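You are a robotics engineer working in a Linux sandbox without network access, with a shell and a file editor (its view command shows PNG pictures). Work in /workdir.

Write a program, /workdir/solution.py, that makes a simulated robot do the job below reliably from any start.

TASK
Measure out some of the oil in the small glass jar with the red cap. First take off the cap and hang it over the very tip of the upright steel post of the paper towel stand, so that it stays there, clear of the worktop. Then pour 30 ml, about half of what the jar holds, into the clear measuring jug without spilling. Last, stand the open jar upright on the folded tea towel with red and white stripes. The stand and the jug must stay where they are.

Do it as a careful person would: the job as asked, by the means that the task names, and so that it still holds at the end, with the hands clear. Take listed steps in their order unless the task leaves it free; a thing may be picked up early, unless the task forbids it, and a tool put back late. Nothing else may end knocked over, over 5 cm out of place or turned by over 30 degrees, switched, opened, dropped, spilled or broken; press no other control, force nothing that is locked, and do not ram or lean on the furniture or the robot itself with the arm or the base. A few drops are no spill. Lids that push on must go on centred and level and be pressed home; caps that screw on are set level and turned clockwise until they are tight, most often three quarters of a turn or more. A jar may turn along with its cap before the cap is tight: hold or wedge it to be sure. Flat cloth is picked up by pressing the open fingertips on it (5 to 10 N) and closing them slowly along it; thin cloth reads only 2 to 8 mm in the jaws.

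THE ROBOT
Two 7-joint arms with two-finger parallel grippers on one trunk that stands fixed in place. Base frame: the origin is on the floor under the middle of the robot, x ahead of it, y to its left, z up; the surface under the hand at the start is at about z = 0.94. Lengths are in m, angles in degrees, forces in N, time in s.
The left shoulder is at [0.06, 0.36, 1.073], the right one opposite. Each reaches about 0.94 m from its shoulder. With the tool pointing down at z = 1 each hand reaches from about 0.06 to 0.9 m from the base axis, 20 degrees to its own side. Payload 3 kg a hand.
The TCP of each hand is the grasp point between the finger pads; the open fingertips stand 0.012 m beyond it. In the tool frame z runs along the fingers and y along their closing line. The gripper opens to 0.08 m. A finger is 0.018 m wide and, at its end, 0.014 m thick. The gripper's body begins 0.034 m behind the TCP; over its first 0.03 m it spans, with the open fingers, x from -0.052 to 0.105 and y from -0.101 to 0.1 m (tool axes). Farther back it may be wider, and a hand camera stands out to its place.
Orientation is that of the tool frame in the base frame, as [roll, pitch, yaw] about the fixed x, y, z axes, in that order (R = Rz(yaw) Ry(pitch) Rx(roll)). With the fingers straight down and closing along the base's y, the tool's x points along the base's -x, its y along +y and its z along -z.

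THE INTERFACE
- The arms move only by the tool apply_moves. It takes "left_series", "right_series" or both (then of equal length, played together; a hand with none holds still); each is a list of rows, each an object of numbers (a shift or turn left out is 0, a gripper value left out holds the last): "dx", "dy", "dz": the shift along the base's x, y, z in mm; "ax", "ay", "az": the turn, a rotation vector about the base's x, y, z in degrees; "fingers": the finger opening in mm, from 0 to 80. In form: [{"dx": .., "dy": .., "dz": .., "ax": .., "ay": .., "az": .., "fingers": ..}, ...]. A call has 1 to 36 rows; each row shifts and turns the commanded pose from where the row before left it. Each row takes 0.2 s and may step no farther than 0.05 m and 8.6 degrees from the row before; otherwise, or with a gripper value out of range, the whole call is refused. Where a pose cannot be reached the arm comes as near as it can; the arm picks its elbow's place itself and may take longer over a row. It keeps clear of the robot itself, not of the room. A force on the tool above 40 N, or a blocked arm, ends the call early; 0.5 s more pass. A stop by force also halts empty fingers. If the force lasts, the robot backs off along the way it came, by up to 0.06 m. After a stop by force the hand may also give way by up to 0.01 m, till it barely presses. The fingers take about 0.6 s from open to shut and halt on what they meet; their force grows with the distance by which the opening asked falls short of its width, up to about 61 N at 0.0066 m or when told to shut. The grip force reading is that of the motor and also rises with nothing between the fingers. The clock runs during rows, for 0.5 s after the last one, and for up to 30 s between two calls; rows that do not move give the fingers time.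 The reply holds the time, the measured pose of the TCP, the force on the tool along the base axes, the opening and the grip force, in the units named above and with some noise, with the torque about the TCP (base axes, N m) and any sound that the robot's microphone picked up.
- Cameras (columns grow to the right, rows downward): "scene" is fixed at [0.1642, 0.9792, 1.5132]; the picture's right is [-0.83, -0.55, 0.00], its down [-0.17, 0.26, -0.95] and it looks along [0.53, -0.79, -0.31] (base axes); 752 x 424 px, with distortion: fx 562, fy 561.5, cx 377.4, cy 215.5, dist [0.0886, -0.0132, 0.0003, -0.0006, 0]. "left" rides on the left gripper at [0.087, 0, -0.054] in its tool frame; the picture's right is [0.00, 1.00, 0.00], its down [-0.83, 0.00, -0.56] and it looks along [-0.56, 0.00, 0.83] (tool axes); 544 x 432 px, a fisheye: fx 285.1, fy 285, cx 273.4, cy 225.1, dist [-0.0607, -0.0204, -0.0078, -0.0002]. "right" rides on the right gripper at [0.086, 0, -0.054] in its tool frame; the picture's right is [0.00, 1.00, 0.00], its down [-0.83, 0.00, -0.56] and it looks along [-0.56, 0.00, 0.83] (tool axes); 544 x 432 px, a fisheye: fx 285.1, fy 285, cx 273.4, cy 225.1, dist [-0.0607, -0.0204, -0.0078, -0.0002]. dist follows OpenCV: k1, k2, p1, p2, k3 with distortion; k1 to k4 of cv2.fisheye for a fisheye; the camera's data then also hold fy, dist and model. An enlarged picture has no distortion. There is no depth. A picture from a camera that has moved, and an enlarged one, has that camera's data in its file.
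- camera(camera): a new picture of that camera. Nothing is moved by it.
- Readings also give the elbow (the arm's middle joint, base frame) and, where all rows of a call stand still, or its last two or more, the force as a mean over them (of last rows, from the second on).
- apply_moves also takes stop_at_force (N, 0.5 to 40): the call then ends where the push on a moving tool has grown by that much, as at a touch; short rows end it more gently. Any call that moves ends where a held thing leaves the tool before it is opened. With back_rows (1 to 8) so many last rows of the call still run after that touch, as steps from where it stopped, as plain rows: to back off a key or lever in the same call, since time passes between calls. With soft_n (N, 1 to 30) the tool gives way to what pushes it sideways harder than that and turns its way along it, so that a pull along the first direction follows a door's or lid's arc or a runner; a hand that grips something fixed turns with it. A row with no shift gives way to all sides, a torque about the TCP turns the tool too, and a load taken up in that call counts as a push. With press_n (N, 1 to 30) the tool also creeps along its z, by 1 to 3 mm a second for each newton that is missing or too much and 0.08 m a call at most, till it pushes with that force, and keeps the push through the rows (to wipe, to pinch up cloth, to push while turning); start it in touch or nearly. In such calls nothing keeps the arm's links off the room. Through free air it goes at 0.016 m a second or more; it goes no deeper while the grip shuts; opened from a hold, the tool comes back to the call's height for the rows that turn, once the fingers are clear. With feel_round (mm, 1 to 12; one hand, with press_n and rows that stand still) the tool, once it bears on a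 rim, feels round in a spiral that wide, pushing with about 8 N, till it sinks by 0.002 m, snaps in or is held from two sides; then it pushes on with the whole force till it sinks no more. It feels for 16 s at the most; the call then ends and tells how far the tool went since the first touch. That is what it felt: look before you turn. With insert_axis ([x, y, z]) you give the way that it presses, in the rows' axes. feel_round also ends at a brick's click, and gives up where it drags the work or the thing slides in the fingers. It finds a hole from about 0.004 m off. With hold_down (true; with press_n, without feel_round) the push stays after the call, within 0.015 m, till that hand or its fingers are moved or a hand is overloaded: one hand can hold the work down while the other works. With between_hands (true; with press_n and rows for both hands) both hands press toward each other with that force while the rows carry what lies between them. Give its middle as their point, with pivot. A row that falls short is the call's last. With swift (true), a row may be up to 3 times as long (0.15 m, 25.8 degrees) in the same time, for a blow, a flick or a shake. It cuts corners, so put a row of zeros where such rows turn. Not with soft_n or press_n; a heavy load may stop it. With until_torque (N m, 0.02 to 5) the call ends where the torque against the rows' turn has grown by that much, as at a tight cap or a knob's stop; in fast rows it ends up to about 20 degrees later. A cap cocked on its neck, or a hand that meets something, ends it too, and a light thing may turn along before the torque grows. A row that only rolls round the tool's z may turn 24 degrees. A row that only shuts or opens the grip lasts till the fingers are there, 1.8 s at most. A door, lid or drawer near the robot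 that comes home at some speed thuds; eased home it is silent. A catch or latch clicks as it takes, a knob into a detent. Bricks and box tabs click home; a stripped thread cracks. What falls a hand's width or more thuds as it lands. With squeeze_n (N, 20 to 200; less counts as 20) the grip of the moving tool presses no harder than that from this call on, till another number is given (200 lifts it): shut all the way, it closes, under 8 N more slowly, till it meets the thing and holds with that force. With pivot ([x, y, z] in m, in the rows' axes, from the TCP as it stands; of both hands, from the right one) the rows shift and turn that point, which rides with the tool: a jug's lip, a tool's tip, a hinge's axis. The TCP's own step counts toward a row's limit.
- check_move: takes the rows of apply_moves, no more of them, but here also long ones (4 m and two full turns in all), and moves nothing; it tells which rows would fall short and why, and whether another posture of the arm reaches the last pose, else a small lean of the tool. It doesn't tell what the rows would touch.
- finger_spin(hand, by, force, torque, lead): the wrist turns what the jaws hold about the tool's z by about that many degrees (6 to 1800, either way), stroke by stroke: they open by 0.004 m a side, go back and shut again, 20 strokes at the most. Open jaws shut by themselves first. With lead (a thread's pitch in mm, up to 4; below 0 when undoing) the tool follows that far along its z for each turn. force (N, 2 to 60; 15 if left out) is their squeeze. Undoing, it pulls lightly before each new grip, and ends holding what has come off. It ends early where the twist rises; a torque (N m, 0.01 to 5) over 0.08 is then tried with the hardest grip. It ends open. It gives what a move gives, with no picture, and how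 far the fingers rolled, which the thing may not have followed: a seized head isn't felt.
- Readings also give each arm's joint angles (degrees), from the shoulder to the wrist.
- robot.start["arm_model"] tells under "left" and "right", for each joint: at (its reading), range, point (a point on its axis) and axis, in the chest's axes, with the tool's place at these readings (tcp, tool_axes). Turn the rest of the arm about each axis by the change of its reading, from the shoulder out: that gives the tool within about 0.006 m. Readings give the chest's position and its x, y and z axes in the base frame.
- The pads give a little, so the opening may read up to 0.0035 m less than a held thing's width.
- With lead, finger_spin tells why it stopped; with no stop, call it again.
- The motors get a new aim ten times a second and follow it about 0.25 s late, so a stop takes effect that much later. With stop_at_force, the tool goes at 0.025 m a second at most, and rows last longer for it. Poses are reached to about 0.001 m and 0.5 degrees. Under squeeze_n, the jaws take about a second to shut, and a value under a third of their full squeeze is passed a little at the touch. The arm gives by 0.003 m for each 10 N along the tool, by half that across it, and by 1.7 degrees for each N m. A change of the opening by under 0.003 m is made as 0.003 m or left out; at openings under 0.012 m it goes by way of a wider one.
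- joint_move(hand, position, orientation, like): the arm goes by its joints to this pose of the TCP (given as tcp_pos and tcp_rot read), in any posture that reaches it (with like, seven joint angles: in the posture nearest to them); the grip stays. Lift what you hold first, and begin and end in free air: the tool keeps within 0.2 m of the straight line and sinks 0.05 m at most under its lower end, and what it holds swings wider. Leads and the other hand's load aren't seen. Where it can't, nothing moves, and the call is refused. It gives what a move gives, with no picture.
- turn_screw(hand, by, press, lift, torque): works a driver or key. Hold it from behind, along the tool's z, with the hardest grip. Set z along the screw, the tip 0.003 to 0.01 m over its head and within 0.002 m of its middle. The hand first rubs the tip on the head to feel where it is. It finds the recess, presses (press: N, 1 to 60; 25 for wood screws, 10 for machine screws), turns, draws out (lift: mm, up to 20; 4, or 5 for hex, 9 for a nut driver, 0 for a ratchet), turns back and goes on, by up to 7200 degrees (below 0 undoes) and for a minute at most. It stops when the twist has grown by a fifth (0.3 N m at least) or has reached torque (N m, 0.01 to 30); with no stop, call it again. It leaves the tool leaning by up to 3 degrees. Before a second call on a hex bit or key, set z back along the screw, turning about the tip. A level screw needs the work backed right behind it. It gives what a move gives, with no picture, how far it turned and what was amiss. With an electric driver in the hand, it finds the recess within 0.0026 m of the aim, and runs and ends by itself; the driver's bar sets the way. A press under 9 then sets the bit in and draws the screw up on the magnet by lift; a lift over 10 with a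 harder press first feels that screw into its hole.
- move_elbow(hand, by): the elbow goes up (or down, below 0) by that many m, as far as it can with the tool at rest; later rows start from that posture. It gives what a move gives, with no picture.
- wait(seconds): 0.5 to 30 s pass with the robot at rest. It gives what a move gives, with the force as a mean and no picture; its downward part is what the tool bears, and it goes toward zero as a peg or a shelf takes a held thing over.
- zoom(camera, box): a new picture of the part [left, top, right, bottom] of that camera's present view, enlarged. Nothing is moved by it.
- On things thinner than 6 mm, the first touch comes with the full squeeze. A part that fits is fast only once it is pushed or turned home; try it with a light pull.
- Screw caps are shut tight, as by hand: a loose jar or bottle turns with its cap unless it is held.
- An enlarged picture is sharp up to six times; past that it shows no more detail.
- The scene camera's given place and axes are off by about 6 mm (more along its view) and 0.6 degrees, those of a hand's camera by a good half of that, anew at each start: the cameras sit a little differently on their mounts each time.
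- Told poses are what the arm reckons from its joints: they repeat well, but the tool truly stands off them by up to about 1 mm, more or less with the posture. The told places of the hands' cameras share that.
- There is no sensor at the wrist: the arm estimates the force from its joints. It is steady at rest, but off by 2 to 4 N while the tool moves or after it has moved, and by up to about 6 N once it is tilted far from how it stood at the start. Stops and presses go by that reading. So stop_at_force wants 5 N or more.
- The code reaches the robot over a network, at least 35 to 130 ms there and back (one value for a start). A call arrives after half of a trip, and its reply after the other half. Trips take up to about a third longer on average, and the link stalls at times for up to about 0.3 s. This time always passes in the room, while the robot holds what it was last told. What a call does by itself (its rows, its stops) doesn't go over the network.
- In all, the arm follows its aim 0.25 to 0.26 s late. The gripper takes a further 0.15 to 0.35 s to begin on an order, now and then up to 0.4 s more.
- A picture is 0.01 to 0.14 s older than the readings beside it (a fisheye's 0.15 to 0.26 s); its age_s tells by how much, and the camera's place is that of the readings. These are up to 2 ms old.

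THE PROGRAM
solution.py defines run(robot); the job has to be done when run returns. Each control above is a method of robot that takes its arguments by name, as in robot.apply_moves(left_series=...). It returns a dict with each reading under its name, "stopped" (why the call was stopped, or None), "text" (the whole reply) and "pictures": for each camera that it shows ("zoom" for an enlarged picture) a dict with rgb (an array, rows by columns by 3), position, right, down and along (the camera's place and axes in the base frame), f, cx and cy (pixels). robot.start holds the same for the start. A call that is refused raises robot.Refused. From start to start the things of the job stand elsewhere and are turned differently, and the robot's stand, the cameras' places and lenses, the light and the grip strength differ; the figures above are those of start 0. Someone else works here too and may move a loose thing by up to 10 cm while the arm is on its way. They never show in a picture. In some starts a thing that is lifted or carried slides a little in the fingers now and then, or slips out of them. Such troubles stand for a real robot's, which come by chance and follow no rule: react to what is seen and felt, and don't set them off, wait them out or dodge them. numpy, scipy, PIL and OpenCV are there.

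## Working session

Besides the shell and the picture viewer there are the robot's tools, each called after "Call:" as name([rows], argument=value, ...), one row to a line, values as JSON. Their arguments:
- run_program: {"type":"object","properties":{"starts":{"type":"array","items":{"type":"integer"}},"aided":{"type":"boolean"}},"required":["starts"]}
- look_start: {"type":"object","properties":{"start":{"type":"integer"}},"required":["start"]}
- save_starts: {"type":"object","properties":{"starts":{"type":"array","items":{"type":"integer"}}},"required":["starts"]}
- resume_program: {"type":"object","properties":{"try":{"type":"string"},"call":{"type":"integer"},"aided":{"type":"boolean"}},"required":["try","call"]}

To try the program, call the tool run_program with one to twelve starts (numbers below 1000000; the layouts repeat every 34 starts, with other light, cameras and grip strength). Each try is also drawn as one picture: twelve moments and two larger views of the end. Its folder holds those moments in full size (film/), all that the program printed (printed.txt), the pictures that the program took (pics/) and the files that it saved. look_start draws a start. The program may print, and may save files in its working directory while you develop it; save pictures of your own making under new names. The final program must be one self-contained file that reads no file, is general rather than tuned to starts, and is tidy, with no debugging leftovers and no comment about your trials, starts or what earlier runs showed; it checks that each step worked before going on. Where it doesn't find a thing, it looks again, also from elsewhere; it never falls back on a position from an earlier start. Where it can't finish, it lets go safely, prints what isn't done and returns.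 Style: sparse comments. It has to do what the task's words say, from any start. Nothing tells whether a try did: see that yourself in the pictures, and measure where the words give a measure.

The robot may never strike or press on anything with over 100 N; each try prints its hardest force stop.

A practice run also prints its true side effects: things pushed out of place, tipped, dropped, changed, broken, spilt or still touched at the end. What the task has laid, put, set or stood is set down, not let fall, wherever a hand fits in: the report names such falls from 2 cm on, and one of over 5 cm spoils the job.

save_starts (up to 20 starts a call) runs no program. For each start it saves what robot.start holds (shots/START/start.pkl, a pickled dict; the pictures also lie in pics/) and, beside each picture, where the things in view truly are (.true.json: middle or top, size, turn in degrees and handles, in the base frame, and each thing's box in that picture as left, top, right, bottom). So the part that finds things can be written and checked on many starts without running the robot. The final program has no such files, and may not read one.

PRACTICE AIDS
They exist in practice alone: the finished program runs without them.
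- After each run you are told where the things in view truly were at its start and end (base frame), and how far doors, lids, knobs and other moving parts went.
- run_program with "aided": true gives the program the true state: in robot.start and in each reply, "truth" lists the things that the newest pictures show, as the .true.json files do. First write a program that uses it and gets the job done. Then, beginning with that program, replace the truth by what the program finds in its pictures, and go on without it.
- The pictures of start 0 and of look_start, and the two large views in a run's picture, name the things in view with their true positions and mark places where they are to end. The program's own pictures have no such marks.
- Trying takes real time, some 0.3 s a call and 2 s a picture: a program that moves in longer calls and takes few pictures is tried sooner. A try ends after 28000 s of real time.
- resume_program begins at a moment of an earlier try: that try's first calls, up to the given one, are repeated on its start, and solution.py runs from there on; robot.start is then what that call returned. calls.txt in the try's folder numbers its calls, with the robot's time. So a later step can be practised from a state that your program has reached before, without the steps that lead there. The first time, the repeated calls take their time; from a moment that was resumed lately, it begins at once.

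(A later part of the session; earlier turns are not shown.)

```bash
cd /workdir && cat src/a_geom.py src/c_cam.py src/f_find.py
```

```text
"""Uncap the oil jar, hang the cap on the post, pour 30 ml into the jug, stand the jar on the towel."""
import collections
import contextlib
import itertools
import warnings

import cv2
import numpy as np
from scipy import ndimage, optimize
from scipy.sparse import csgraph
from scipy.spatial import distance
from scipy.spatial.transform import Rotation

UP = np.array([0.0, 0.0, 1.0])
OTHER = {"left": "right", "right": "left"}


class Trouble(Exception):
    """A step could not be done."""


class Missing(Trouble):
    """A thing is gone, so that another try is of no use."""


class Refused(Trouble):
    """The robot did not take a call."""


# ---------------------------------------------------------------- geometry

def unit(v):
    v = np.asarray(v, float)
    return v / np.linalg.norm(v, axis=-1, keepdims=True)


def heading(azimuth):
    a = np.radians(azimuth)
    return np.stack([np.cos(a), np.sin(a), 0 * a], -1)


def azimuth_of(v):
    return float(np.degrees(np.arctan2(v[1], v[0])))


def turn(axis, degrees):
    return Rotation.from_rotvec(unit(axis) * np.radians(degrees)).as_matrix()


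def righting(axis):
    """The least turn that brings a direction upright."""
    return turn(np.cross(axis, UP) + [1e-9, 0, 0], np.degrees(np.arccos(np.clip(axis[2], -1, 1))))


def tool_axes(azimuth, pitch):
    """Fingers pointing along azimuth and pitched down, closing level, camera on the lower side."""
    z = heading(azimuth) * np.cos(np.radians(pitch)) - UP * np.sin(np.radians(pitch))
    y = heading(azimuth + 90)
    return np.column_stack([np.cross(y, z), y, z])


def between(a, b, share):
    """The pose that lies a share of the way from pose a to pose b."""
    w = Rotation.from_matrix(b[1] @ a[1].T).as_rotvec()
    return a[0] + share * (b[0] - a[0]), Rotation.from_rotvec(share * w).as_matrix() @ a[1]


def gap(a, b):
    """Distance in m and angle in degrees between two poses."""
    return np.linalg.norm(b[0] - a[0]), np.degrees(Rotation.from_matrix(b[1] @ a[1].T).magnitude())


# ---------------------------------------------------------------- pictures

def project(picture, points):
    """Pixel places of points; those behind the camera fall far outside."""
    d = np.asarray(points, float) - picture["position"]
    x, y, z = d @ picture["right"], d @ picture["down"], d @ picture["along"]
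    k = picture.get("dist")
    if picture.get("model") == "fisheye":
        r = np.hypot(x, y) + 1e-12
        t = np.arctan2(r, z)
        seen = t < 1.15
        scale = t * np.polyval([k[3], k[2], k[1], k[0], 1], t * t) / r
    else:
        seen = z > 0.5 * np.hypot(x, y) if k is not None else z > 1e-3
        scale = 1 / np.maximum(z, 1e-3)
        if k is not None:
            scale = scale * np.polyval([k[4], k[1], k[0], 1], (x * x + y * y) * scale ** 2)
    u = picture["cx"] + picture["f"] * x * scale
    v = picture["cy"] + picture.get("fy", picture["f"]) * y * scale
    return np.where(seen[..., None], np.stack([u, v], -1), -1e4)


def sample(picture, points, image=None):
    """Colours at a two-dimensional array of points, nan where the picture shows nothing."""
    image = picture["rgb"] if image is None else image
    uv = project(picture, points).astype(np.float32)
    return cv2.remap(image.astype(np.float32), uv[..., 0], uv[..., 1], cv2.INTER_LINEAR,
                     borderValue=(np.nan,) * 4)


def level_grid(centre, half, step, z):
    """Points of a level square; rows run along x and columns along y."""
    ticks = np.arange(-round(half / step), round(half / step) + 1) * step
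    x, y = np.meshgrid(centre[0] + ticks, centre[1] + ticks, indexing="ij")
    return np.dstack([x, y, np.full_like(x, z)])


def unhidden(picture, image):
    """The image with nan where the robot, its load or the lens's rim is in the way."""
    hidden = np.zeros(image.shape, np.uint8)
    for centre, radius in zip(*picture["balls"]):
        span = np.linalg.norm(centre - picture["position"])
        u, v = project(picture, centre)
        if span > 1.2 * radius and u > -1e3:
            cv2.circle(hidden, (int(u), int(v)), int(picture["f"] * np.arcsin(radius / span)), 1, -1)
    rows, columns = np.indices(image.shape)
    hidden[np.hypot(columns - picture["cx"], rows - picture["cy"]) > 0.93 * picture["f"]] = 1
    return np.where(hidden, np.nan, image)
# ---------------------------------------------------------------- finding things

JAR_RADIUS, JAR_HEIGHT, NECK_RADIUS, OIL_RADIUS = 0.023, 0.103, 0.0163, 0.0207
RING_RADIUS, RING_HEIGHT, BAND_HEIGHT, LABEL_HALF = 0.018, 0.0855, 0.0605, 70
CAP_RADIUS, CAP_HEIGHT, CAP_TOP, LOOSE_CAP_TOP = 0.0195, 0.018, 0.106, 0.110
POST_HEIGHT, LOOP_RADIUS, WIRE_RADIUS, DISC_HEIGHT = 0.314, 0.012, 0.003, 0.008
JUG_HEIGHT, TOWEL_HEIGHT, TOWEL_HALF = 0.145, 0.014, np.array([0.083, 0.108])
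# Upright shapes, placed by the middle of their top: top radius, bottom radius, height.
LOOSE_CAP = (CAP_RADIUS, CAP_RADIUS, CAP_HEIGHT)
SHUT_CAP = (CAP_RADIUS, CAP_RADIUS, 0.022)        # these two include the red ring under the neck
RESTING_CAP = (CAP_RADIUS, CAP_RADIUS, 0.026)
RIBBED_CAP = (0.0197, 0.0197, CAP_HEIGHT)
DISC = (0.075, 0.075, 0.004)
JUG = (0.059, 0.044, JUG_HEIGHT)
JUG_FLOOR = (0.042, 0.042, 0.002)
OIL = (OIL_RADIUS, OIL_RADIUS, 0.064)
# The cap on the jar and by itself: its shape, and the height of its middle when standing and when lying.
CAP_ON = {"jar": (SHUT_CAP, CAP_TOP - 0.011, JAR_RADIUS), "cap": (LOOSE_CAP, CAP_HEIGHT / 2, CAP_RADIUS)}
# The edge of the dark worktop, from its front corner.
WORKTOP_EDGE = np.array([[0, -0.6], [0, 0], [0.235, 0.35], [0.745, 0.35], [0.93, 0.13]])
LEVEL = np.eye(3)[:2]


def channels(picture):
    return np.moveaxis(cv2.GaussianBlur(picture["rgb"].astype(np.float32), (0, 0), 0.7), -1, 0)


def redness(picture):
    r, g, b = channels(picture)
    return np.clip(((r - g - 1.5 * np.maximum(g - b, 0)) / (r + g + 15) - 0.05) / 0.3, 0, 1)


def warmth(picture):
    r, _, b = channels(picture)
    return np.clip(((r - b) / (r + b + 20) - 0.15) / 0.2, 0, 1)


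def yellowness(picture):
    _, g, b = channels(picture)
    return np.clip((g - b) / (g + b + 10), 0, 0.45)


def brightness(picture):
    return np.log(channels(picture).mean(0) + 8)


def sideways(picture, place):
    return unit(np.cross(UP, picture["position"] - place))


def spread(centre, spans, step):
    """A grid of places that reaches from the centre as far as each span, either way."""
    ticks = [np.linspace(-1, 1, 2 * round(np.linalg.norm(span) / step) + 1) for span in spans]
    return centre + np.stack(np.meshgrid(*ticks), -1).reshape(-1, len(spans)) @ spans


def scores_of(score, places):
    return np.concatenate([score(part) for part in np.array_split(places, len(places) // 2000 + 1)])


def best_of(score, places):
    scores = scores_of(score, places)
    return places[scores.argmax()], scores.max()


def polish(score, start, moves):
    """The values near the start that score best, among those that the moves lead to."""
    simplex = np.vstack([np.zeros(len(moves)), np.eye(len(moves))])
    found = optimize.minimize(lambda v: -score((start + v @ moves)[None])[0], simplex[0], method="Nelder-Mead",
                              options={"initial_simplex": simplex, "xatol": 0.02, "fatol": 1e-3})
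    return start + found.x @ moves, -found.fun


def locate(score, guess, spans, step):
    return polish(score, best_of(score, spread(guess, spans, step))[0], step * unit(spans))


def outline(eye, tops, shape, count=40):
    """Points on the outline of a shape seen from the eye, their outward directions and their weights."""
    top_radius, low_radius, height = shape
    sight = eye - tops[:, None]
    spokes = heading(np.arange(count) * 360 / count)
    slope = (top_radius - low_radius) / height
    front = (sight * spokes).sum(-1) - top_radius > slope * sight[..., 2]
    along = np.cross(UP, spokes) * 2 * np.pi / count
    level = np.hypot(sight[..., 0], sight[..., 1])
    grazing = np.arccos(np.clip((top_radius + slope * sight[..., 2]) / (level + 1e-9), -1, 1))
    angles = np.arctan2(sight[..., 1], sight[..., 0]) + grazing * np.repeat([-1, 1], 8)
    sides = heading(np.degrees(angles))
    depth = np.tile(np.arange(0.5, 8), 2)[:, None] * height / 8
    parts = [(top_radius * spokes, top_radius * along, spokes + UP, front != (sight[..., 2] > 0)),
             (low_radius * spokes - height * UP, low_radius * along, spokes - UP, front != (sight[..., 2] < -height)),
             ((top_radius - slope * depth) * sides - depth * UP, UP * height / 8, sides, grazing > 0 * angles)]
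    points, runs, outward = (np.hstack([np.broadcast_to(part[i], part[3].shape + (3,)) for part in parts])
                             for i in range(3))
    across = np.cross(runs, unit(sight - points))
    length = np.linalg.norm(across, axis=-1) + 1e-12
    across *= (np.sign((across * outward).sum(-1)) / length)[..., None]
    return tops[:, None] + points, across, length * np.hstack([part[3] for part in parts])


def contrast(views, tops, shape, reach, limit=1.0, axis=UP):
    """How much more the images hold inside the shape's outline than outside it, for each top."""
    total, weights, upright = 0, 0, righting(axis)
    for picture, image in views:
        points, across, weight = outline(upright @ picture["position"], tops @ upright.T, shape)
        points, across = points @ upright, across @ upright
        step = sample(picture, points - reach * across, image) - sample(picture, points + reach * across, image)
        weight = weight / weight.sum(1, keepdims=True)
        total = total + (weight * np.nan_to_num(np.clip(step / limit, -1, 1))).sum(1)
        weights = weights + (weight * np.where(np.isnan(step), 0.4, 1)).sum(1)
    return total / weights


def find_island(pictures):
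    """The worktop's front corner and axes, from its warm wooden edge."""
    points, normals = [], []
    for a, b in zip(WORKTOP_EDGE, WORKTOP_EDGE[1:]):
        for share in np.arange(0.01, np.linalg.norm(b - a), 0.02):
            points.append([*(a + share * unit(b - a)), 0])
            normals.append(np.cross(UP, [*unit(b - a), 0]))
    views = [(picture, warmth(picture)) for picture in pictures]

    def score(places, yaw, reach):
        total = 0
        for (picture, image), side in itertools.product(views, (1, -1)):
            edge = places[:, None] + (points + side * reach * np.array(normals)) @ turn(UP, yaw).T
            total = total + side * np.nan_to_num(sample(picture, edge, image), nan=0.5).mean(1)
        return total / len(views)

    places = spread([0.3, 0, WORKTOP], [[0.4], [0.6]] * LEVEL, 0.02)
    (corner, _), yaw = max(((best_of(lambda p: score(p, yaw, 0.018), places), yaw) for yaw in range(-60, 61, 3)),
                           key=lambda found: found[0][1])
    found, fit = polish(lambda v: score(v[:, :3], v[0, 3], 0.008), np.r_[corner, yaw],
                        np.diag([0.01, 0.01, 0, 1])[[0, 1, 3]])
    return (found[:3] * [1, 1, 0], turn(UP, found[3])), fit


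def on_worktop(island, places):
    x, y = np.moveaxis((places - island[0]) @ island[1], -1, 0)[:2]
    return (x > -0.02) & (x < 0.85) & (y > -0.47) & (y < 0.37) & (y < 1.49 * x + 0.03) & ((x < 0.51) | (y > 0.09))


def worktop_places(island, height, step):
    places = spread(island[0] + island[1] @ [0.4, 0, WORKTOP + height], 0.6 * LEVEL, step)
    return places[on_worktop(island, places)]


def find_cap(pictures, places, name):
    """The middle and axis of the cap, on the jar or by itself, standing or lying at one of the places."""
    shape, *heights = CAP_ON[name]
    views = [(picture, unhidden(picture, redness(picture))) for picture in pictures]

    def score(middles, axis, reach):
        return contrast(views, middles + axis * shape[2] / 2, shape, reach, axis=axis)

    found = []
    for axis in [UP, *heading(np.arange(0, 180, 30))]:
        middles = places + heights[axis is not UP] * UP
        red = sum(np.nan_to_num(sample(picture, middles[:, None], image)[:, 0]) for picture, image in views)
        middle, _ = best_of(lambda p: score(p, axis, 0.009), middles[np.argsort(-red)[:1500]])
        pose, fit = polish(lambda v: score(v[:, :3], turn(UP, v[0, 3]) @ axis, 0.005), np.r_[middle, 0],
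                           np.diag([0.003, 0.003, 0, 8])[[0, 1, 3]])
        strayed = np.linalg.norm(pose[:3] - middle) > 0.012
        found.append(((pose[:3], turn(UP, pose[3]) @ axis), 0 if strayed else fit))
    return max(found, key=lambda item: item[1])


def find_lie(picture, middle, axis):
    """The direction from the foot of the lying jar to its cap, from the edges of the oil."""
    views = [(picture, unhidden(picture, yellowness(picture)))]
    ways = heading(azimuth_of(axis) + np.ravel(np.arange(-24, 25, 2) + [[0], [180]]))
    return max(ways, key=lambda way: contrast(views, middle[None] - 0.025 * way, OIL, 0.003, 0.15, way)[0])


def find_stand(pictures, island):
    """The tip of the post, from the bright disc that it stands on."""
    views = [(picture, unhidden(picture, brightness(picture))) for picture in pictures]
    top, _ = best_of(lambda p: contrast(views, p, DISC, 0.007, 0.3), worktop_places(island, DISC_HEIGHT, 0.006))
    top, fit = polish(lambda p: contrast(views, p, DISC, 0.004, 0.5), top, 0.003 * LEVEL)
    return top + (POST_HEIGHT - DISC_HEIGHT) * UP, fit


def find_jug(pictures, places):
    """The middle of the clear jug's rim, and by how much that place beats all others."""
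    views = [(picture, unhidden(picture, brightness(picture))) for picture in pictures]
    spokes = heading(np.arange(0, 360, 10))

    def score(tops):
        total = contrast(views, tops, JUG, 0.004, 0.12) + contrast(views, tops - 0.14 * UP, JUG_FLOOR, 0.004, 0.12)
        for picture, image in views:
            inside, rim, outside = (sample(picture, tops[:, None] + r * spokes, image) for r in (0.053, 0.058, 0.063))
            line = np.clip([rim - (inside + outside) / 2, rim - np.maximum(outside, inside - 0.1)], -0.13, 0.13)
            total += np.nan_to_num(line).sum(0).mean(1) / 0.13 / len(views)
        return total / 4

    scores = scores_of(score, places)
    top, fit = polish(score, places[scores.argmax()], 0.002 * LEVEL)
    return top, fit - scores[np.linalg.norm(places - top, axis=1) > 0.04].max()


def find_handle(picture, jug):
    """The directions in which the handle may stand out from the jug: one if it shows clearly."""
    ways = heading(np.arange(0, 360, 4))[:, None]
    bar = jug - 0.018 * UP + np.linspace(0.068, 0.09, 8)[:, None] * ways
    image = unhidden(picture, brightness(picture))
    lanes = [sample(picture, bar + r * np.cross(UP, ways), image) for r in (-0.005, 0, 0.005, -0.017, 0.017)]
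    ridge = np.nan_to_num(np.clip((np.min(lanes[:3], 0) - np.max(lanes[3:], 0)) / 0.25, -1, 1), nan=0.5).mean(1)
    return ways[ridge > 0.7 * ridge.max(), 0] if ridge.max() > 0.5 else ways[::6, 0]


def find_towel(pictures, island):
    """The middle of the striped towel's top and its axes, and the share of it that shows."""
    step = 0.004
    grid = level_grid(island[0] + island[1] @ [0.4, 0, 0], 0.56, step, WORKTOP + 0.003)
    red = np.ma.masked_invalid([sample(p, grid, unhidden(p, redness(p))) for p in pictures]).max(0)
    cloth = cv2.morphologyEx(red.filled(0) * on_worktop(island, grid), cv2.MORPH_CLOSE, np.ones((9, 9)))
    votes = np.where(red.mask, 0, 2 * np.minimum(1.5 * cloth, 1) - 1)
    found = []
    for yaw in range(0, 180, 4):
        inside = (np.abs(level_grid([0, 0], 0.14, step, 0) @ turn(UP, yaw))[..., :2] < TOWEL_HALF).all(-1)
        fit = cv2.GaussianBlur(cv2.filter2D(votes, -1, inside / inside.sum()), (0, 0), 2)
        found.append((fit.max(), yaw, grid.reshape(-1, 3)[fit.argmax()]))
    fit, yaw, middle = max(found, key=lambda item: item[0])
    return (np.r_[middle[:2], WORKTOP + TOWEL_HEIGHT], turn(UP, yaw)), fit


def fit_cap(picture, guess, shape, spans, axis=UP):
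    """The cap's top within the spans about the guess, and how well it shows."""
    views = [(picture, cv2.morphologyEx(redness(picture), cv2.MORPH_CLOSE, np.ones((5, 11))))]
    return locate(lambda p: sum(contrast(views, p, shape, reach, axis=axis) for reach in (0.0008, 0.0025)) / 2,
                  guess, spans, 0.0015)


def fit_held_cap(picture, guess):
    """The top of the cap in the fingers, whose width against the dark pads tells its distance."""
    side, sight = sideways(picture, guess), unit(guess - picture["position"])
    top, fit = fit_cap(picture, guess, LOOSE_CAP, np.array([0.005 * side, 0.009 * np.cross(side, sight)]))
    r, g, _ = np.sqrt(channels(picture))

    def score(tops):
        points, across, _ = (part[:, -16:] for part in outline(picture["position"], tops, RIBBED_CAP))
        inside, outside = (sample(picture, points + reach * across, r - g / 2) for reach in (-0.0003, 0.0003))
        return np.nan_to_num(inside - outside).mean(1)

    return locate(score, top, np.array([0.002 * side, 0.007 * sight]), 0.0003)[0], fit


def fit_ring(picture, foot):
    """Where the red ring under the neck puts the open jar's foot, and how well it shows."""
    red = cv2.GaussianBlur(redness(picture), (0, 0), 1)
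    spokes, side = heading(np.arange(0, 360, 10)), sideways(picture, foot)
    across = unit(np.cross(np.cross(UP, spokes), picture["position"] - foot - RING_HEIGHT * UP))
    weight = 1.5 + spokes @ np.cross(side, UP)

    def score(feet):
        ring = feet[:, None] + RING_HEIGHT * UP + RING_RADIUS * spokes
        on, inside, outside = (np.nan_to_num(sample(picture, ring + r * across, red)) for r in (0, -0.0026, 0.0026))
        return (on - (inside + outside) / 2 - np.minimum(inside, outside) / 2) @ weight / weight.sum()

    return locate(score, foot, np.array([0.012 * side, 0.03 * UP]), 0.0005)


def fit_label(picture, foot):
    """Which way the label faces, where the red band along its top puts the jar's foot, and how much of it shows."""
    angles, facing = np.arange(-60, 61, 5), azimuth_of(picture["position"] - foot)
    feet = spread(foot, np.array([0.008 * sideways(picture, foot), 0.014 * UP]), 0.0005)
    red = redness(picture)
    white = np.clip(channels(picture).min(0) / np.quantile(picture["rgb"], 0.6), 0, 1)

    def along(image, height):
        points = feet[:, None] + (BAND_HEIGHT + height) * UP + JAR_RADIUS * heading(facing + angles)
        return np.nan_to_num(sample(picture, points, image))

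    band = ((along(red, -0.0015) + along(red, 0.0015)) / 2 * (1 - along(red, 0.0038) / 2)
            * along(white, -0.0038) * (1 - along(red, -0.0038)))
    turns = np.arange(-180, 180, 5)
    covered = np.abs((angles - turns[:, None] + 180) % 360 - 180) < LABEL_HALF
    scores = (band - 0.35) * np.cos(np.radians(angles)) @ covered.T
    best = scores.max(1).argmax()
    if scores.max() < 0.7:
        return facing + 180, foot, 0.0
    likely = turns[scores[best] > scores.max() - 1e-6]
    return facing + azimuth_of(heading(likely).sum(0)), feet[best], band[best].mean()


def fit_level(picture, foot, low, high):
    """The height of the oil above the jar's foot, seen from a little below, and how well it shows."""
    heights = np.arange(low - 0.004, high + 0.004, 0.0001)
    spokes = heading(azimuth_of(picture["position"] - foot) + np.arange(-45, 46, 2))
    points = foot + heights[:, None, None] * UP + OIL_RADIUS * spokes
    yellow = np.nan_to_num(sample(picture, points, yellowness(picture)))
    below, above = (ndimage.uniform_filter1d(yellow, 21, 0, origin=origin) for origin in (10, -10))
    step = np.quantile(below - above, 0.6, axis=1)[40:-40]
    return heights[40 + step.argmax()], step.max()


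def loop_score(pictures, guess):
    """A measure of how well the edges of the post, a loop of six-sided wire, show for tips and an azimuth."""
    bend = np.radians(np.r_[np.zeros(7), np.arange(15, 180, 25), np.full(7, 180)])[:, None, None]
    drop = np.r_[np.arange(7), np.zeros(7), np.arange(7)[::-1]][:, None, None] * 0.007 + LOOP_RADIUS + WIRE_RADIUS
    round_wire = np.radians(np.arange(0, 360, 30))[:, None]
    ridge = np.arange(12) % 2 == 0
    images = [np.log(np.dstack(channels(picture)) + 12) for picture in pictures]

    def score(tips, yaw):
        radial, normal = np.cos(bend) * heading(yaw) + np.sin(bend) * UP, heading(yaw + 90)
        outward, run = np.cos(round_wire) * radial + np.sin(round_wire) * normal, np.cross(normal, radial)
        middle = LOOP_RADIUS * radial - drop * UP
        points = middle + WIRE_RADIUS * outward * np.where(ridge, 1, 0.87)[:, None]
        behind, total = points - middle[::-1], 0
        for picture, image in zip(pictures, images):
            sight = unit(picture["position"] - guess)
            across = np.broadcast_to(unit(np.cross(run, sight)), points.shape)
            facing = (outward * np.cross(across, run)).sum(-1)
            shown = (behind @ sight > -2 * WIRE_RADIUS) | (np.abs(behind @ np.cross(UP, sight)) > 0.8 * WIRE_RADIUS)
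            for used, weight in ((shown & ridge & (facing > -0.5), 1), (shown & ~ridge & (facing > 0.5), -0.5)):
                one, two = (sample(picture, tips[:, None] + points[used] + r * across[used], image)
                            for r in (-0.0004, 0.0004))
                total = total + weight * np.tanh(np.nan_to_num(np.abs(one - two).mean(-1)) / 0.25).mean(1)
        return total / len(pictures)

    return score


def fit_post(pictures, guess):
    """The tip of the post, the azimuth of its loop's plane, and how well it shows."""
    score, tips = loop_score(pictures, guess), spread(guess, 0.015 * LEVEL, 0.0007)
    (tip, _), yaw = max(((best_of(lambda p: score(p, yaw), tips), yaw) for yaw in range(0, 180, 4)),
                        key=lambda found: found[0][1])
    found, fit = polish(lambda v: score(v[:, :3], v[0, 3]), np.r_[tip, yaw], np.diag([0.0005] * 3 + [2]))
    return found[:3], found[3], fit


def fit_legs(picture, tip, loop):
    """The tip of the post, moved aside to where one close picture has it, and how well it shows."""
    score = loop_score([picture], tip)
    return locate(lambda p: score(p, loop), tip, np.array([0.005 * sideways(picture, tip)]), 0.0003)
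```

```bash
cd /workdir && ls runs | tr '\n' ' ' && cat > mv.py <<'E'
import pickle,glob,sys,os,numpy as np
def load(f):
    out=[]
    with open(f,'rb') as h:
        while True:
            try: out.append(pickle.load(h))
            except EOFError: break
            except Exception as e: break
    return out
for d in sorted(glob.glob('runs/*')):
    if not os.path.exists(d+'/log.pkl'): continue
    if int(os.path.basename(d)[:3])<int(sys.argv[1]): continue
    L=load(d+'/log.pkl')
    if L and isinstance(L[0],list): L=L[0]
    last={}
    ev=[]
    for e in L:
        for k,t in e['T'].items():
            if k in ('lid',): continue
            if k=='spice jar' and (e['held'] or 'unscrew' in e['tag'] or 'hang' in e['tag'] or 'stand' in e['tag']): continue
            c=np.array(t['centre'])
            if k in last and np.linalg.norm(c-last[k][0])>0.01: ev.append((k,round(float(np.linalg.norm(c-last[k][0])),3),last[k][1],e['n'],e['tag'][-40:]))
            last[k]=(c,e['n'])
    print(d,ev)
E
python3 mv.py 15
```

```text
003_start0 004_start24 005_start24 006_start24 007_start24 008_start1 009_start1 010_start18 010_start19 010_start32 010_start6 011_start34 011_start36 011_start39 011_start40 011_start41 011_start46 012_start37 012_start38 012_start42 012_start43 012_start44 012_start45 012_start47 012_start52 012_start53 012_start58 012_start63 012_start66 014_start32 014_start37 014_start38 014_start42 014_start43 014_start46 014_start48 014_start49 014_start50 014_start53 014_start57 014_start66 015_start18 015_start32 015_start37 015_start38 015_start42 015_start43 015_start48 015_start49 015_start50 015_start53 015_start57 015_start6 016_start100 016_start71 016_start72 016_start74 016_start76 016_start77 016_start82 016_start83 016_start84 016_start86 016_start87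 016_start91 017_start103 017_start104 017_start105 017_start106 017_start107 017_start108 017_start109 017_start110 017_start111 017_start112 017_start113 017_start114 018_start115 018_start116 018_start117 018_start118 018_start119 018_start120 018_start121 018_start122 018_start123 018_start124 018_start125 018_start126 019_start118 020_start118 021_start118 022_start118 023_start127 023_start128 023_start129 023_start130 023_start131 023_start132 023_start133 023_start134 023_start135 023_start138 023_start139 023_start140 runs/015_start18 [('drinking glass', 0.09, 80, 86, 't/pour/measure_oil/measure_oil/sight_jar')]
runs/015_start32 []
runs/015_start37 []
runs/015_start38 []
runs/015_start42 []
runs/015_start43 [('drinking glass', 0.09, 66, 69, 'attempt/hang/hang_cap/see_post/see_post'), ('drinking glass', 0.09, 72, 78, 'attempt/hang/hang_cap/see_post/see_post')]
runs/015_start48 [('drinking glass', 0.09, 68, 71, 'attempt/hang/hang_cap/see_post/see_post')]
runs/015_start49 [('drinking glass', 0.09, 117, 122, 'attempt/stand/pass_jar/sight_jar'), ('drinking glass', 0.09, 122, 132, 'attempt/stand/take_neck/sight_jar'), ('drinking glass', 0.09, 132, 141, 'attempt/stand/stand_jar/towel_stayed')]
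runs/015_start50 [('drinking glass', 0.09, 61, 64, 'attempt/hang/hang_cap/see_post/see_post')]
runs/015_start53 [('drinking glass', 0.279, 16, 26, 'lder/give_to_holder/hanging_foot/see_cap'), ('drinking glass', 0.089, 27, 36, 'attempt/open_jar/unscrew/see_cap'), ('drinking glass', 0.089, 97, 106, 't/pour/measure_oil/measure_oil/sight_jar'), ('drinking glass', 0.089, 145, 155, 'attempt/stand/take_neck/sight_jar'), ('drinking glass', 0.089, 155, 164, 'attempt/stand/stand_jar/towel_stayed')]
runs/015_start57 []
runs/015_start6 [('drinking glass', 0.091, 15, 23, 'lder/give_to_holder/hanging_foot/see_cap'), ('drinking glass', 0.091, 30, 41, 'attempt/open_jar/unscrew/see_cap'), ('drinking glass', 0.091, 93, 102, 't/pour/measure_oil/measure_oil/sight_jar'), ('drinking glass', 0.091, 142, 152, 'attempt/stand/take_neck/sight_jar'), ('drinking glass', 0.091, 152, 161, 'attempt/stand/stand_jar/towel_stayed')]
runs/016_start100 []
runs/016_start71 []
runs/016_start72 []
runs/016_start74 [('drinking glass', 0.09, 15, 23, 'lder/give_to_holder/hanging_foot/see_cap'), ('drinking glass', 0.09, 30, 41, 'attempt/open_jar/unscrew/see_cap')]
runs/016_start76 []
runs/016_start77 [('drinking glass', 0.09, 70, 73, 'attempt/hang/hang_cap/see_post/see_post'), ('drinking glass', 0.09, 78, 81, 'attempt/hang/hang_cap/see_post/see_post')]
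runs/016_start82 [('drinking glass', 0.09, 69, 72, 'attempt/hang/hang_cap/see_post/see_post')]
runs/016_start83 [('spice jar', 0.124, 14, 27, 'n_jar/pick_jar/find_jar/search/look_over'), ('drinking glass', 0.279, 14, 27, 'n_jar/pick_jar/find_jar/search/look_over'), ('drinking glass', 0.279, 27, 31, '/open_jar/pick_jar/right_jar/take_fallen')]
runs/016_start84 [('drinking glass', 0.09, 60, 63, 'attempt/hang/hang_cap/see_post/see_post')]
runs/016_start86 []
runs/016_start87 [('drinking glass', 0.279, 16, 26, 'lder/give_to_holder/hanging_foot/see_cap'), ('drinking glass', 0.09, 27, 36, 'attempt/open_jar/unscrew/see_cap'), ('drinking glass', 0.09, 36, 50, 'attempt/hang/take_cap/see_cap')]
runs/016_start91 [('drinking glass', 0.09, 81, 89, 'attempt/hang/fetch_cap/search/look_over'), ('drinking glass', 0.09, 89, 92, 'attempt/hang/fetch_cap/take_fallen'), ('drinking glass', 0.09, 127, 135, 'attempt/hang/fetch_cap/search/look_over'), ('drinking glass', 0.09, 135, 139, 'attempt/hang/fetch_cap/search/look_over'), ('drinking glass', 0.09, 139, 144, 'attempt/hang/fetch_cap/search/look_over'), ('drinking glass', 0.09, 148, 152, 'attempt/hang/fetch_cap/search/look_over')]
runs/017_start103 []
runs/017_start104 []
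runs/017_start105 []
runs/017_start106 [('drinking glass', 0.09, 82, 88, 'attempt/hang/hang_cap/see_post/see_post'), ('drinking glass', 0.09, 128, 137, 'attempt/hang/fetch_cap/search/look_over'), ('drinking glass', 0.09, 137, 158, 'r/pour/measure_oil/measure_oil/sight_jar')]
runs/017_start107 [('drinking glass', 0.09, 96, 102, 'r/pour/measure_oil/measure_oil/sight_jar')]
runs/017_start108 [('spice jar', 0.079, 15, 27, 'n_jar/pick_jar/find_jar/search/look_over'), ('drinking glass', 0.091, 15, 27, 'n_jar/pick_jar/find_jar/search/look_over'), ('drinking glass', 0.091, 27, 30, 'n_jar/pick_jar/find_jar/search/look_over'), ('drinking glass', 0.091, 48, 60, 'pt/open_jar/take_by_cap/grip_cap/see_cap')]
runs/017_start109 [('drinking glass', 0.09, 3, 8, 'k_jar/grip_from_above/centre_cap/see_cap'), ('drinking glass', 0.09, 60, 70, 'attempt/hang/hang_cap/see_post/see_post'), ('drinking glass', 0.09, 70, 73, 'attempt/hang/hang_cap/see_post/see_post'), ('drinking glass', 0.09, 88, 91, 'tempt/hang/hang_cap/balance_cap/see_legs'), ('drinking glass', 0.09, 103, 107, 'attempt/hang/hang_cap/cap_hangs'), ('drinking glass', 0.09, 107, 113, 'r/pour/measure_oil/measure_oil/sight_jar')]
runs/017_start110 []
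runs/017_start111 [('drinking glass', 0.09, 66, 69, 'attempt/hang/hang_cap/see_post/see_post'), ('drinking glass', 0.09, 77, 80, 'attempt/hang/hang_cap/see_post/see_post')]
runs/017_start112 []
runs/017_start113 [('spice jar', 0.97, 14, 27, 'n_jar/pick_jar/find_jar/search/look_over'), ('drinking glass', 0.09, 14, 27, 'n_jar/pick_jar/find_jar/search/look_over')]
runs/017_start114 [('drinking glass', 0.09, 55, 65, 'attempt/hang/hang_cap/see_post/see_post'), ('drinking glass', 0.09, 71, 77, 'attempt/hang/hang_cap/see_post/see_post'), ('drinking glass', 0.09, 80, 83, 'attempt/hang/hang_cap/see_post/see_post'), ('drinking glass', 0.09, 84, 87, 'tempt/hang/hang_cap/balance_cap/see_legs'), ('drinking glass', 0.09, 87, 91, 'tempt/hang/hang_cap/balance_cap/see_legs'), ('drinking glass', 0.09, 95, 99, 'attempt/hang/hang_cap/cap_hangs')]
runs/018_start115 [('drinking glass', 0.09, 11, 15, 'pen_jar/pick_jar/grip_from_above/see_cap'), ('drinking glass', 0.09, 15, 23, 'lder/give_to_holder/hanging_foot/see_cap'), ('drinking glass', 0.09, 71, 83, 'attempt/hang/take_cap/see_cap')]
runs/018_start116 [('drinking glass', 0.09, 170, 173, 'attempt/hang/hang_cap/see_post/see_post')]
runs/018_start117 [('drinking glass', 0.279, 70, 81, 'attempt/hang/take_cap/see_cap'), ('drinking glass', 0.279, 81, 90, 'attempt/hang/fetch_cap/search/look_over'), ('drinking glass', 0.279, 90, 102, 'attempt/hang/rest_cap/sight_jar')]
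runs/018_start118 [('drinking glass', 0.09, 15, 28, 'lder/give_to_holder/hanging_foot/see_cap'), ('drinking glass', 0.09, 107, 115, 'ttempt/open_jar/unscrew/grip_cap/see_cap'), ('drinking glass', 0.09, 115, 125, 'attempt/put_jar_back/pass_jar/sight_jar')]
runs/018_start119 []
runs/018_start120 [('drinking glass', 0.09, 80, 88, 'attempt/hang/fetch_cap/search/look_over'), ('drinking glass', 0.09, 88, 97, 'attempt/hang/take_cap/see_cap')]
runs/018_start121 [('drinking glass', 0.279, 16, 26, 'lder/give_to_holder/hanging_foot/see_cap'), ('drinking glass', 0.089, 27, 37, 'ttempt/open_jar/unscrew/grip_cap/see_cap')]
runs/018_start122 [('drinking glass', 0.09, 15, 25, 'lder/give_to_holder/hanging_foot/see_cap'), ('drinking glass', 0.09, 60, 74, 'attempt/hang/take_cap/see_cap')]
runs/018_start123 [('drinking glass', 0.09, 83, 95, 'attempt/hang/take_cap/see_cap'), ('drinking glass', 0.09, 95, 104, 'attempt/hang/fetch_cap/search/look_over'), ('drinking glass', 0.09, 104, 116, 'attempt/hang/rest_cap/sight_jar')]
runs/018_start124 [('spice jar', 0.052, 15, 31, 'n_jar/pick_jar/find_jar/search/look_over')]
runs/018_start125 [('drinking glass', 0.09, 80, 90, 'attempt/hang/fetch_cap/search/look_over'), ('drinking glass', 0.09, 90, 100, 'attempt/hang/take_cap/see_cap'), ('drinking glass', 0.09, 100, 110, 'attempt/hang/fetch_cap/search/look_over'), ('drinking glass', 0.09, 110, 121, 'attempt/hang/take_cap/see_cap'), ('drinking glass', 0.09, 121, 130, 'attempt/hang/fetch_cap/search/look_over')]
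runs/018_start126 [('drinking glass', 0.09, 10, 14, 'pen_jar/pick_jar/grip_from_above/see_cap'), ('drinking glass', 0.09, 14, 22, 'lder/give_to_holder/hanging_foot/see_cap'), ('drinking glass', 0.09, 67, 80, 'attempt/hang/take_cap/see_cap'), ('drinking glass', 0.09, 80, 90, 'attempt/hang/fetch_cap/search/look_over'), ('drinking glass', 0.09, 90, 103, 'attempt/hang/rest_cap/sight_jar')]
runs/023_start127 [('spice jar', 0.034, 14, 31, 'n_jar/pick_jar/find_jar/search/look_over'), ('drinking glass', 0.09, 128, 138, 'attempt/hang/hang_cap/see_held_cap'), ('drinking glass', 0.09, 144, 147, 'attempt/hang/hang_cap/see_post/see_post'), ('drinking glass', 0.09, 157, 160, 'attempt/hang/hang_cap/see_post/see_post')]
runs/023_start128 [('drinking glass', 0.09, 3, 7, 'k_jar/grip_from_above/centre_cap/see_cap'), ('drinking glass', 0.09, 84, 94, 'attempt/hang/fetch_cap/search/look_over'), ('drinking glass', 0.09, 94, 104, 'attempt/hang/take_cap/see_cap'), ('drinking glass', 0.09, 104, 113, 'attempt/hang/fetch_cap/search/look_over'), ('drinking glass', 0.09, 113, 123, 'attempt/hang/take_cap/see_cap'), ('drinking glass', 0.09, 123, 132, 'attempt/hang/fetch_cap/search/look_over')]
runs/023_start129 [('spice jar', 0.052, 14, 31, 'n_jar/pick_jar/find_jar/search/look_over'), ('drinking glass', 0.09, 14, 31, 'n_jar/pick_jar/find_jar/search/look_over'), ('drinking glass', 0.09, 31, 34, 'k_jar/grip_from_above/centre_cap/see_cap')]
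runs/023_start130 []
runs/023_start131 [('drinking glass', 0.09, 81, 89, 'attempt/hang/fetch_cap/search/look_over'), ('drinking glass', 0.09, 89, 98, 'attempt/hang/take_cap/see_cap'), ('drinking glass', 0.09, 98, 106, 'attempt/hang/fetch_cap/search/look_over'), ('drinking glass', 0.09, 106, 115, 'attempt/hang/take_cap/see_cap'), ('drinking glass', 0.09, 115, 123, 'attempt/hang/fetch_cap/search/look_over')]
runs/023_start132 [('spice jar', 0.039, 14, 31, 'n_jar/pick_jar/find_jar/search/look_over'), ('drinking glass', 0.09, 14, 31, 'n_jar/pick_jar/find_jar/search/look_over'), ('drinking glass', 0.09, 34, 38, 'k_jar/pick_lying_jar/take_fallen/see_cap'), ('drinking glass', 0.09, 38, 50, '/open_jar/take_by_cap/pass_jar/sight_jar'), ('drinking glass', 0.09, 119, 122, 'attempt/hang/hang_cap/see_post/see_post'), ('drinking glass', 0.09, 135, 138, 'attempt/hang/hang_cap/see_post/see_post'), ('drinking glass', 0.09, 154, 160, 'attempt/hang/hang_cap/cap_hangs')]
runs/023_start133 [('spice jar', 0.173, 14, 32, 'n_jar/pick_jar/find_jar/search/look_over'), ('drinking glass', 0.09, 32, 35, 'n_jar/pick_jar/find_jar/search/look_over')]
runs/023_start134 [('measuring jug', 0.065, 90, 94, 'tempt/hang/fetch_cap/take_fallen/see_cap')]
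runs/023_start135 []
runs/023_start138 [('drinking glass', 0.09, 73, 85, 'attempt/hang/take_cap/see_cap')]
runs/023_start139 [('spice jar', 0.036, 14, 30, 'n_jar/pick_jar/find_jar/search/look_over'), ('drinking glass', 0.09, 14, 30, 'n_jar/pick_jar/find_jar/search/look_over'), ('drinking glass', 0.09, 33, 38, 'k_jar/pick_lying_jar/take_fallen/see_cap'), ('drinking glass', 0.09, 38, 50, '/open_jar/take_by_cap/pass_jar/sight_jar')]
runs/023_start140 [('drinking glass', 0.09, 70, 82, 'attempt/hang/take_cap/see_cap')]
```

```bash
cd /workdir && for d in runs/01[1-8]_* runs/023*; do [ -f $d/dev.txt ] && grep -H -E "slipped|DEV DROP" $d/dev.txt | grep -v "DRAW BACK" | cut -c1-230; done
```

```text
runs/014_start50/dev.txt:19 attempt/open_jar/give_to_holder/give_to_holder/present/reach joint_move RAISED the jar slipped out of the fingers 52.1 [0.4202, 0.3893, 1.3732] [0.5634, -0.1553, 1.2082]
runs/016_start83/dev.txt:18 attempt/open_jar/give_to_holder/give_to_holder/present/reach joint_move RAISED the jar slipped out of the fingers 51.4 [0.42, 0.39, 1.3731] [0.4545, 0.012, 1.2044]
runs/016_start91/dev.txt:72 attempt/hang/hang_cap/see_post/see_post/slide apply_moves RAISED the cap slipped out of the fingers 152.8 [0.4001, -0.0023, 1.307] [0.756, -0.1107, 1.2838]
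runs/017_start105/dev.txt:76 attempt/hang/hang_cap/reach joint_move RAISED the cap slipped out of the fingers 162.6 [0.4003, -0.0007, 1.3079] [0.7409, -0.0422, 1.2845]
runs/017_start106/dev.txt:96 attempt/hang/hang_cap/shift/slide apply_moves RAISED the cap slipped out of the fingers 193.9 [0.4003, -0.0003, 1.3069] [0.6804, -0.2073, 1.2813]
runs/017_start108/dev.txt:18 attempt/open_jar/pick_jar/shift/slide apply_moves RAISED the jar slipped out of the fingers 54.1 [0.5432, 0.2139, 1.1166] [0.4198, -0.3898, 1.3731]
runs/017_start113/dev.txt:17 attempt/open_jar/pick_jar/shift/slide apply_moves RAISED the jar slipped out of the fingers 49.8 [0.4199, 0.3899, 1.3729] [0.3895, -0.0041, 1.1081]
runs/018_start115/dev.txt:DEV DROP
runs/018_start115/dev.txt:74 attempt/hang/hang_cap/see_post/drop wait RAISED the cap slipped out of the fingers 157.0 [0.3989, 0.0003, 1.3058] [0.7012, 0.0143, 1.2839]
runs/018_start116/dev.txt:DEV DROP
runs/018_start116/dev.txt:70 attempt/hang/hang_cap/see_post/drop wait RAISED the cap slipped out of the fingers 154.0 [0.3988, -0.0015, 1.3067] [0.6412, -0.126, 1.284]
runs/018_start117/dev.txt:DEV DROP
runs/018_start117/dev.txt:73 attempt/hang/hang_cap/see_post/drop wait RAISED the cap slipped out of the fingers 158.5 [0.4007, 0.0002, 1.3083] [0.5629, -0.0231, 1.2835]
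runs/018_start118/dev.txt:DEV DROP
runs/018_start119/dev.txt:71 attempt/lay_cap_down/set_down/carry_over/reach joint_move RAISED the cap slipped out of the fingers 148.6 [0.3958, -0.0182, 1.3288] [0.3484, -0.12, 1.3093]
runs/018_start120/dev.txt:DEV DROP
runs/018_start120/dev.txt:71 attempt/hang/hang_cap/see_post/drop wait RAISED the cap slipped out of the fingers 158.0 [0.3999, -0.0025, 1.3064] [0.7487, -0.0061, 1.2838]
runs/018_start121/dev.txt:DEV DROP
runs/018_start121/dev.txt:70 attempt/hang/hang_cap/see_post/drop wait RAISED the cap slipped out of the fingers 157.3 [0.5318, 0.461, 1.2837] [0.4, 0.0014, 1.2836]
runs/018_start122/dev.txt:66 attempt/hang/hang_cap/reach joint_move RAISED the cap slipped out of the fingers 151.2 [0.4013, -0.0019, 1.3058] [0.594, -0.1328, 1.3394]
runs/018_start123/dev.txt:DEV DROP
runs/018_start123/dev.txt:86 attempt/hang/hang_cap/see_post/drop wait RAISED the cap slipped out of the fingers 177.0 [0.4016, -0.001, 1.3059] [0.6131, -0.0864, 1.2837]
runs/018_start124/dev.txt:DEV DROP
runs/018_start124/dev.txt:22 attempt/open_jar/give_to_holder/drop wait RAISED the jar slipped out of the fingers 59.4 [0.4205, 0.3895, 1.3731] [0.52, -0.2518, 1.0765]
runs/018_start125/dev.txt:DEV DROP
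runs/018_start125/dev.txt:71 attempt/hang/hang_cap/see_post/drop wait RAISED the cap slipped out of the fingers 153.5 [0.3998, -0.0019, 1.3059] [0.7041, -0.0463, 1.2842]
runs/018_start126/dev.txt:DEV DROP
runs/018_start126/dev.txt:70 attempt/hang/hang_cap/see_post/drop wait RAISED the cap slipped out of the fingers 150.0 [0.3991, -0.0031, 1.3059] [0.6967, -0.047, 1.2842]
runs/023_start127/dev.txt:DEV DROP
runs/023_start127/dev.txt:21 attempt/open_jar/give_to_holder/drop wait RAISED the jar slipped out of the fingers 62.4 [0.4199, 0.3901, 1.3735] [0.4943, -0.2207, 1.077]
runs/023_start128/dev.txt:DEV DROP
runs/023_start128/dev.txt:75 attempt/hang/hang_cap/see_post/drop wait RAISED the cap slipped out of the fingers 168.3 [0.3998, -0.0017, 1.3054] [0.6553, -0.0477, 1.2838]
runs/023_start129/dev.txt:DEV DROP
runs/023_start129/dev.txt:21 attempt/open_jar/give_to_holder/drop wait RAISED the jar slipped out of the fingers 58.9 [0.4209, 0.3894, 1.3732] [0.5441, -0.0535, 1.0766]
runs/023_start130/dev.txt:DEV DROP
runs/023_start130/dev.txt:83 attempt/hang/hang_cap/see_post/drop wait RAISED the cap slipped out of the fingers 188.6 [0.4008, -0.0012, 1.3071] [0.6148, -0.1891, 1.2841]
runs/023_start131/dev.txt:DEV DROP
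runs/023_start131/dev.txt:72 attempt/hang/hang_cap/see_post/drop wait RAISED the cap slipped out of the fingers 163.2 [0.3989, -0.0006, 1.3063] [0.7574, -0.09, 1.2842]
runs/023_start132/dev.txt:DEV DROP
runs/023_start132/dev.txt:21 attempt/open_jar/give_to_holder/drop wait RAISED the jar slipped out of the fingers 57.8 [0.4201, 0.3902, 1.3728] [0.6317, -0.1212, 1.0763]
runs/023_start133/dev.txt:DEV DROP
runs/023_start133/dev.txt:21 attempt/open_jar/give_to_holder/drop wait RAISED the jar slipped out of the fingers 59.3 [0.42, 0.3898, 1.3731] [0.651, -0.2299, 1.0768]
runs/023_start134/dev.txt:DEV DROP
runs/023_start134/dev.txt:73 attempt/hang/hang_cap/see_post/drop wait RAISED the cap slipped out of the fingers 162.8 [0.4012, -0.001, 1.3065] [0.8074, 0.0011, 1.2842]
runs/023_start138/dev.txt:DEV DROP
runs/023_start138/dev.txt:76 attempt/hang/hang_cap/see_post/drop wait RAISED the cap slipped out of the fingers 172.1 [0.3999, 0.0005, 1.3086] [0.6493, -0.132, 1.2843]
runs/023_start139/dev.txt:DEV DROP
runs/023_start139/dev.txt:21 attempt/open_jar/give_to_holder/drop wait RAISED the jar slipped out of the fingers 58.3 [0.4202, 0.3902, 1.3733] [0.5335, -0.1952, 1.0766]
runs/023_start140/dev.txt:DEV DROP
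runs/023_start140/dev.txt:73 attempt/hang/hang_cap/see_post/drop wait RAISED the cap slipped out of the fingers 166.1 [0.3997, -0.0024, 1.3067] [0.5995, -0.1496, 1.2835]
```

```bash
cd /workdir && cat src/b_arm.py | sed -n 1,60p; cat fake2.py | head -80
```

```text
# ---------------------------------------------------------------- arm model

STRAIGHT_UP = np.radians([0, 0, 0, 0, 0, 180, 0])
# Link number, centre from the shoulder with the arm straight up, radius.
LINK_BALLS = np.array([
    [2, 0, 0, .12, .06], [2, 0, 0, .17, .06],
    [3, 0, 0, .22, .06], [3, .03, .02, .27, .058], [3, .083, .06, .316, .056], [3, .083, .01, .316, .056],
    [4, .083, -.06, .316, .056], [4, .03, -.015, .37, .058], [4, 0, 0, .42, .06],
    [5, 0, 0, .47, .058], [5, 0, .04, .52, .05], [5, 0, .075, .57, .038], [5, 0, .085, .63, .04],
    [5, 0, .082, .7, .05], [5, 0, .035, .7, .054],
    [6, 0, -.005, .7, .05], [6, .045, 0, .69, .05], [6, .088, 0, .735, .046], [6, .088, 0, .69, .048]])
# Centre in the tool frame and radius; the last four are the fingers.
HAND_BALLS = np.array(
    [[0, y, z, .027] for y in (-.078, -.04, 0, .04, .078) for z in (-.056, -.08)]
    + [[0, 0, -.125, .047], [0, 0, -.16, .047], [0, .062, -.122, .028], [0, -.062, -.122, .028],
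       [-.036, 0, -.058, .025], [.09, 0, -.057, .02], [.06, 0, -.078, .013],
       [0, .047, 0, .013], [0, -.047, 0, .013], [0, .053, -.02, .016], [0, -.053, -.02, .016]])


class Arm:
    """Kinematics of one arm; every method takes a stack of postures in radians."""

    def __init__(self, start, hand):
        model = start["arm_model"][hand]
        axes, origin = np.array(start["chest axes"]).T, np.array(start["chest position"])
        self.limits = np.radians(model["range"]).T
        self.at = np.radians(model["at"])
        self.points = np.array(model["point"]) @ axes.T + origin
        self.axes = unit(np.array(model["axis"]) @ axes.T)
        self.tcp = axes @ model["tcp"] + origin
        self.tool = Rotation.from_matrix(axes @ np.array(model["tool_axes"]).T).as_matrix()
        self.shoulder = self.points[0]
        R, t = self.links(STRAIGHT_UP)
        link = LINK_BALLS[:, 0].astype(int)
        centres = np.einsum("sji,sj->si", R[0, link], LINK_BALLS[:, 1:4] + self.shoulder - t[0, link])
        self.ball_link = np.r_[link, np.full(len(HAND_BALLS), 7)]
        self.ball_at = np.vstack([centres, HAND_BALLS[:, :3] @ self.tool.T + self.tcp])
        self.radii = np.r_[LINK_BALLS[:, 4], HAND_BALLS[:, 3]]

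    def links(self, q):
        q = np.atleast_2d(q)
        R, t = [np.tile(np.eye(3), (len(q), 1, 1))], [np.zeros((len(q), 3))]
        for point, axis, angle in zip(self.points, self.axes, (q - self.at).T):
            K = np.cross(np.eye(3), axis)
            r = np.eye(3) + np.sin(angle)[:, None, None] * K + (1 - np.cos(angle))[:, None, None] * (K @ K)
            t.append(t[-1] + np.einsum("nij,nj->ni", R[-1], point - r @ point))
            R.append(R[-1] @ r)
        return np.stack(R, 1), np.stack(t, 1)

    def pose(self, q):
        R, t = self.links(q)
        return R[:, 7] @ self.tcp + t[:, 7], R[:, 7] @ self.tool

    def balls(self, q):
        R, t = self.links(q)
        return np.einsum("nsij,sj->nsi", R[:, self.ball_link], self.ball_at) + t[:, self.ball_link]

    def solve(self, pose, seeds, steps=60):
        """The postures nearest to the seeds that give the pose, and which of them truly do."""
exec(open('fake.py').read().split("if __name__")[0])
import io,contextlib
class RJob(FJob):
    def grip(s,hand,mm,squeeze=200):
        if mm==0 and sys._getframe(1).f_code.co_name=='take_fallen': s.robot.want=.038
        return super().grip(hand,mm,squeeze)
    def take_fallen(s,hand,name,middle,axis,grips):
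        super().take_fallen(hand,name,middle,axis,grips); s.trace.append('TOOK h%.3f p%.0f x%.0f'%(s.grip_height(hand),np.degrees(np.arcsin(-s.told[hand][1][2,2])),s.held[hand].axis[0]))
    def take_cap(s,pitch):
        if s.state.get('gone'):
            s.state['gone']=False; return False
        return super().take_cap(pitch)
    def touch_down(s,hand,pose):
        s.slide(hand,pose)
        if s.held[hand].name=='cap':
            if s.state.pop('inverted',False): return
            s.shift(hand,-.011*UP)
kind=sys.argv[1]
for n in map(int,sys.argv[3:]):
  for k in range(int(sys.argv[2])):
    r=Fake(n); j=RJob(r); j.trace=[]; mock(n,j,0); j.prepare(); g=globals(); rnd=np.random.default_rng(n*100+k)
    pl=j.free_places(); centre=j.home if kind=='jar' else j.tip-.15*heading(j.facing(j.capper,j.tip))
    pl=pl[np.linalg.norm((pl-centre)[:,:2],axis=1)<(.18 if kind=='jar' else .2)]
    while True:
        p=pl[rnd.integers(len(pl))]; way=heading(rnd.uniform(0,360)); pts=p-np.outer([0,.04,.08] if kind=='jar' else [0],way)
        if np.linalg.norm((pts-j.jug)[:,:2],axis=1).min()>.07 and np.linalg.norm((pts-j.tip)[:,:2],axis=1).min()>(.09 if kind=='jar' else .035) and on_worktop(j.island,pts).all() and p[2]<.95: break
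    standing=kind=='cap' and rnd.random()<.7
    j.state={'pose':(p+.009*UP,UP) if standing else (p+.023*UP,way)}; g['find_cap']=lambda *a,**k:(j.state['pose'],1); g['find_lie']=lambda p,m,a:a
    j.last_seen=p; j.trace=[]; t0=time.time()
    try:
        if kind=='jar': del j.columns['jar']; j.park(j.capper); j.open_jar()
        else:
            j.last_seen=None; pose=j.state['pose']; j.open_jar(); j.last_seen=p; j.trace=[]; j.state.update(gone=True,inverted=k%2==1); j.hang()
        res='ok'
    except Trouble as e: res='FAIL '+str(e)
    print(n,k,j.capper,res,p.round(2)[:2],'up' if standing else '%.0f'%azimuth_of(way),'jug%.2f post%.2f'%(np.linalg.norm((p-j.jug)[:2]),np.linalg.norm((p-j.tip)[:2])),'cpu %.0f'%(time.time()-t0),' '.join(j.trace),flush=True)
```

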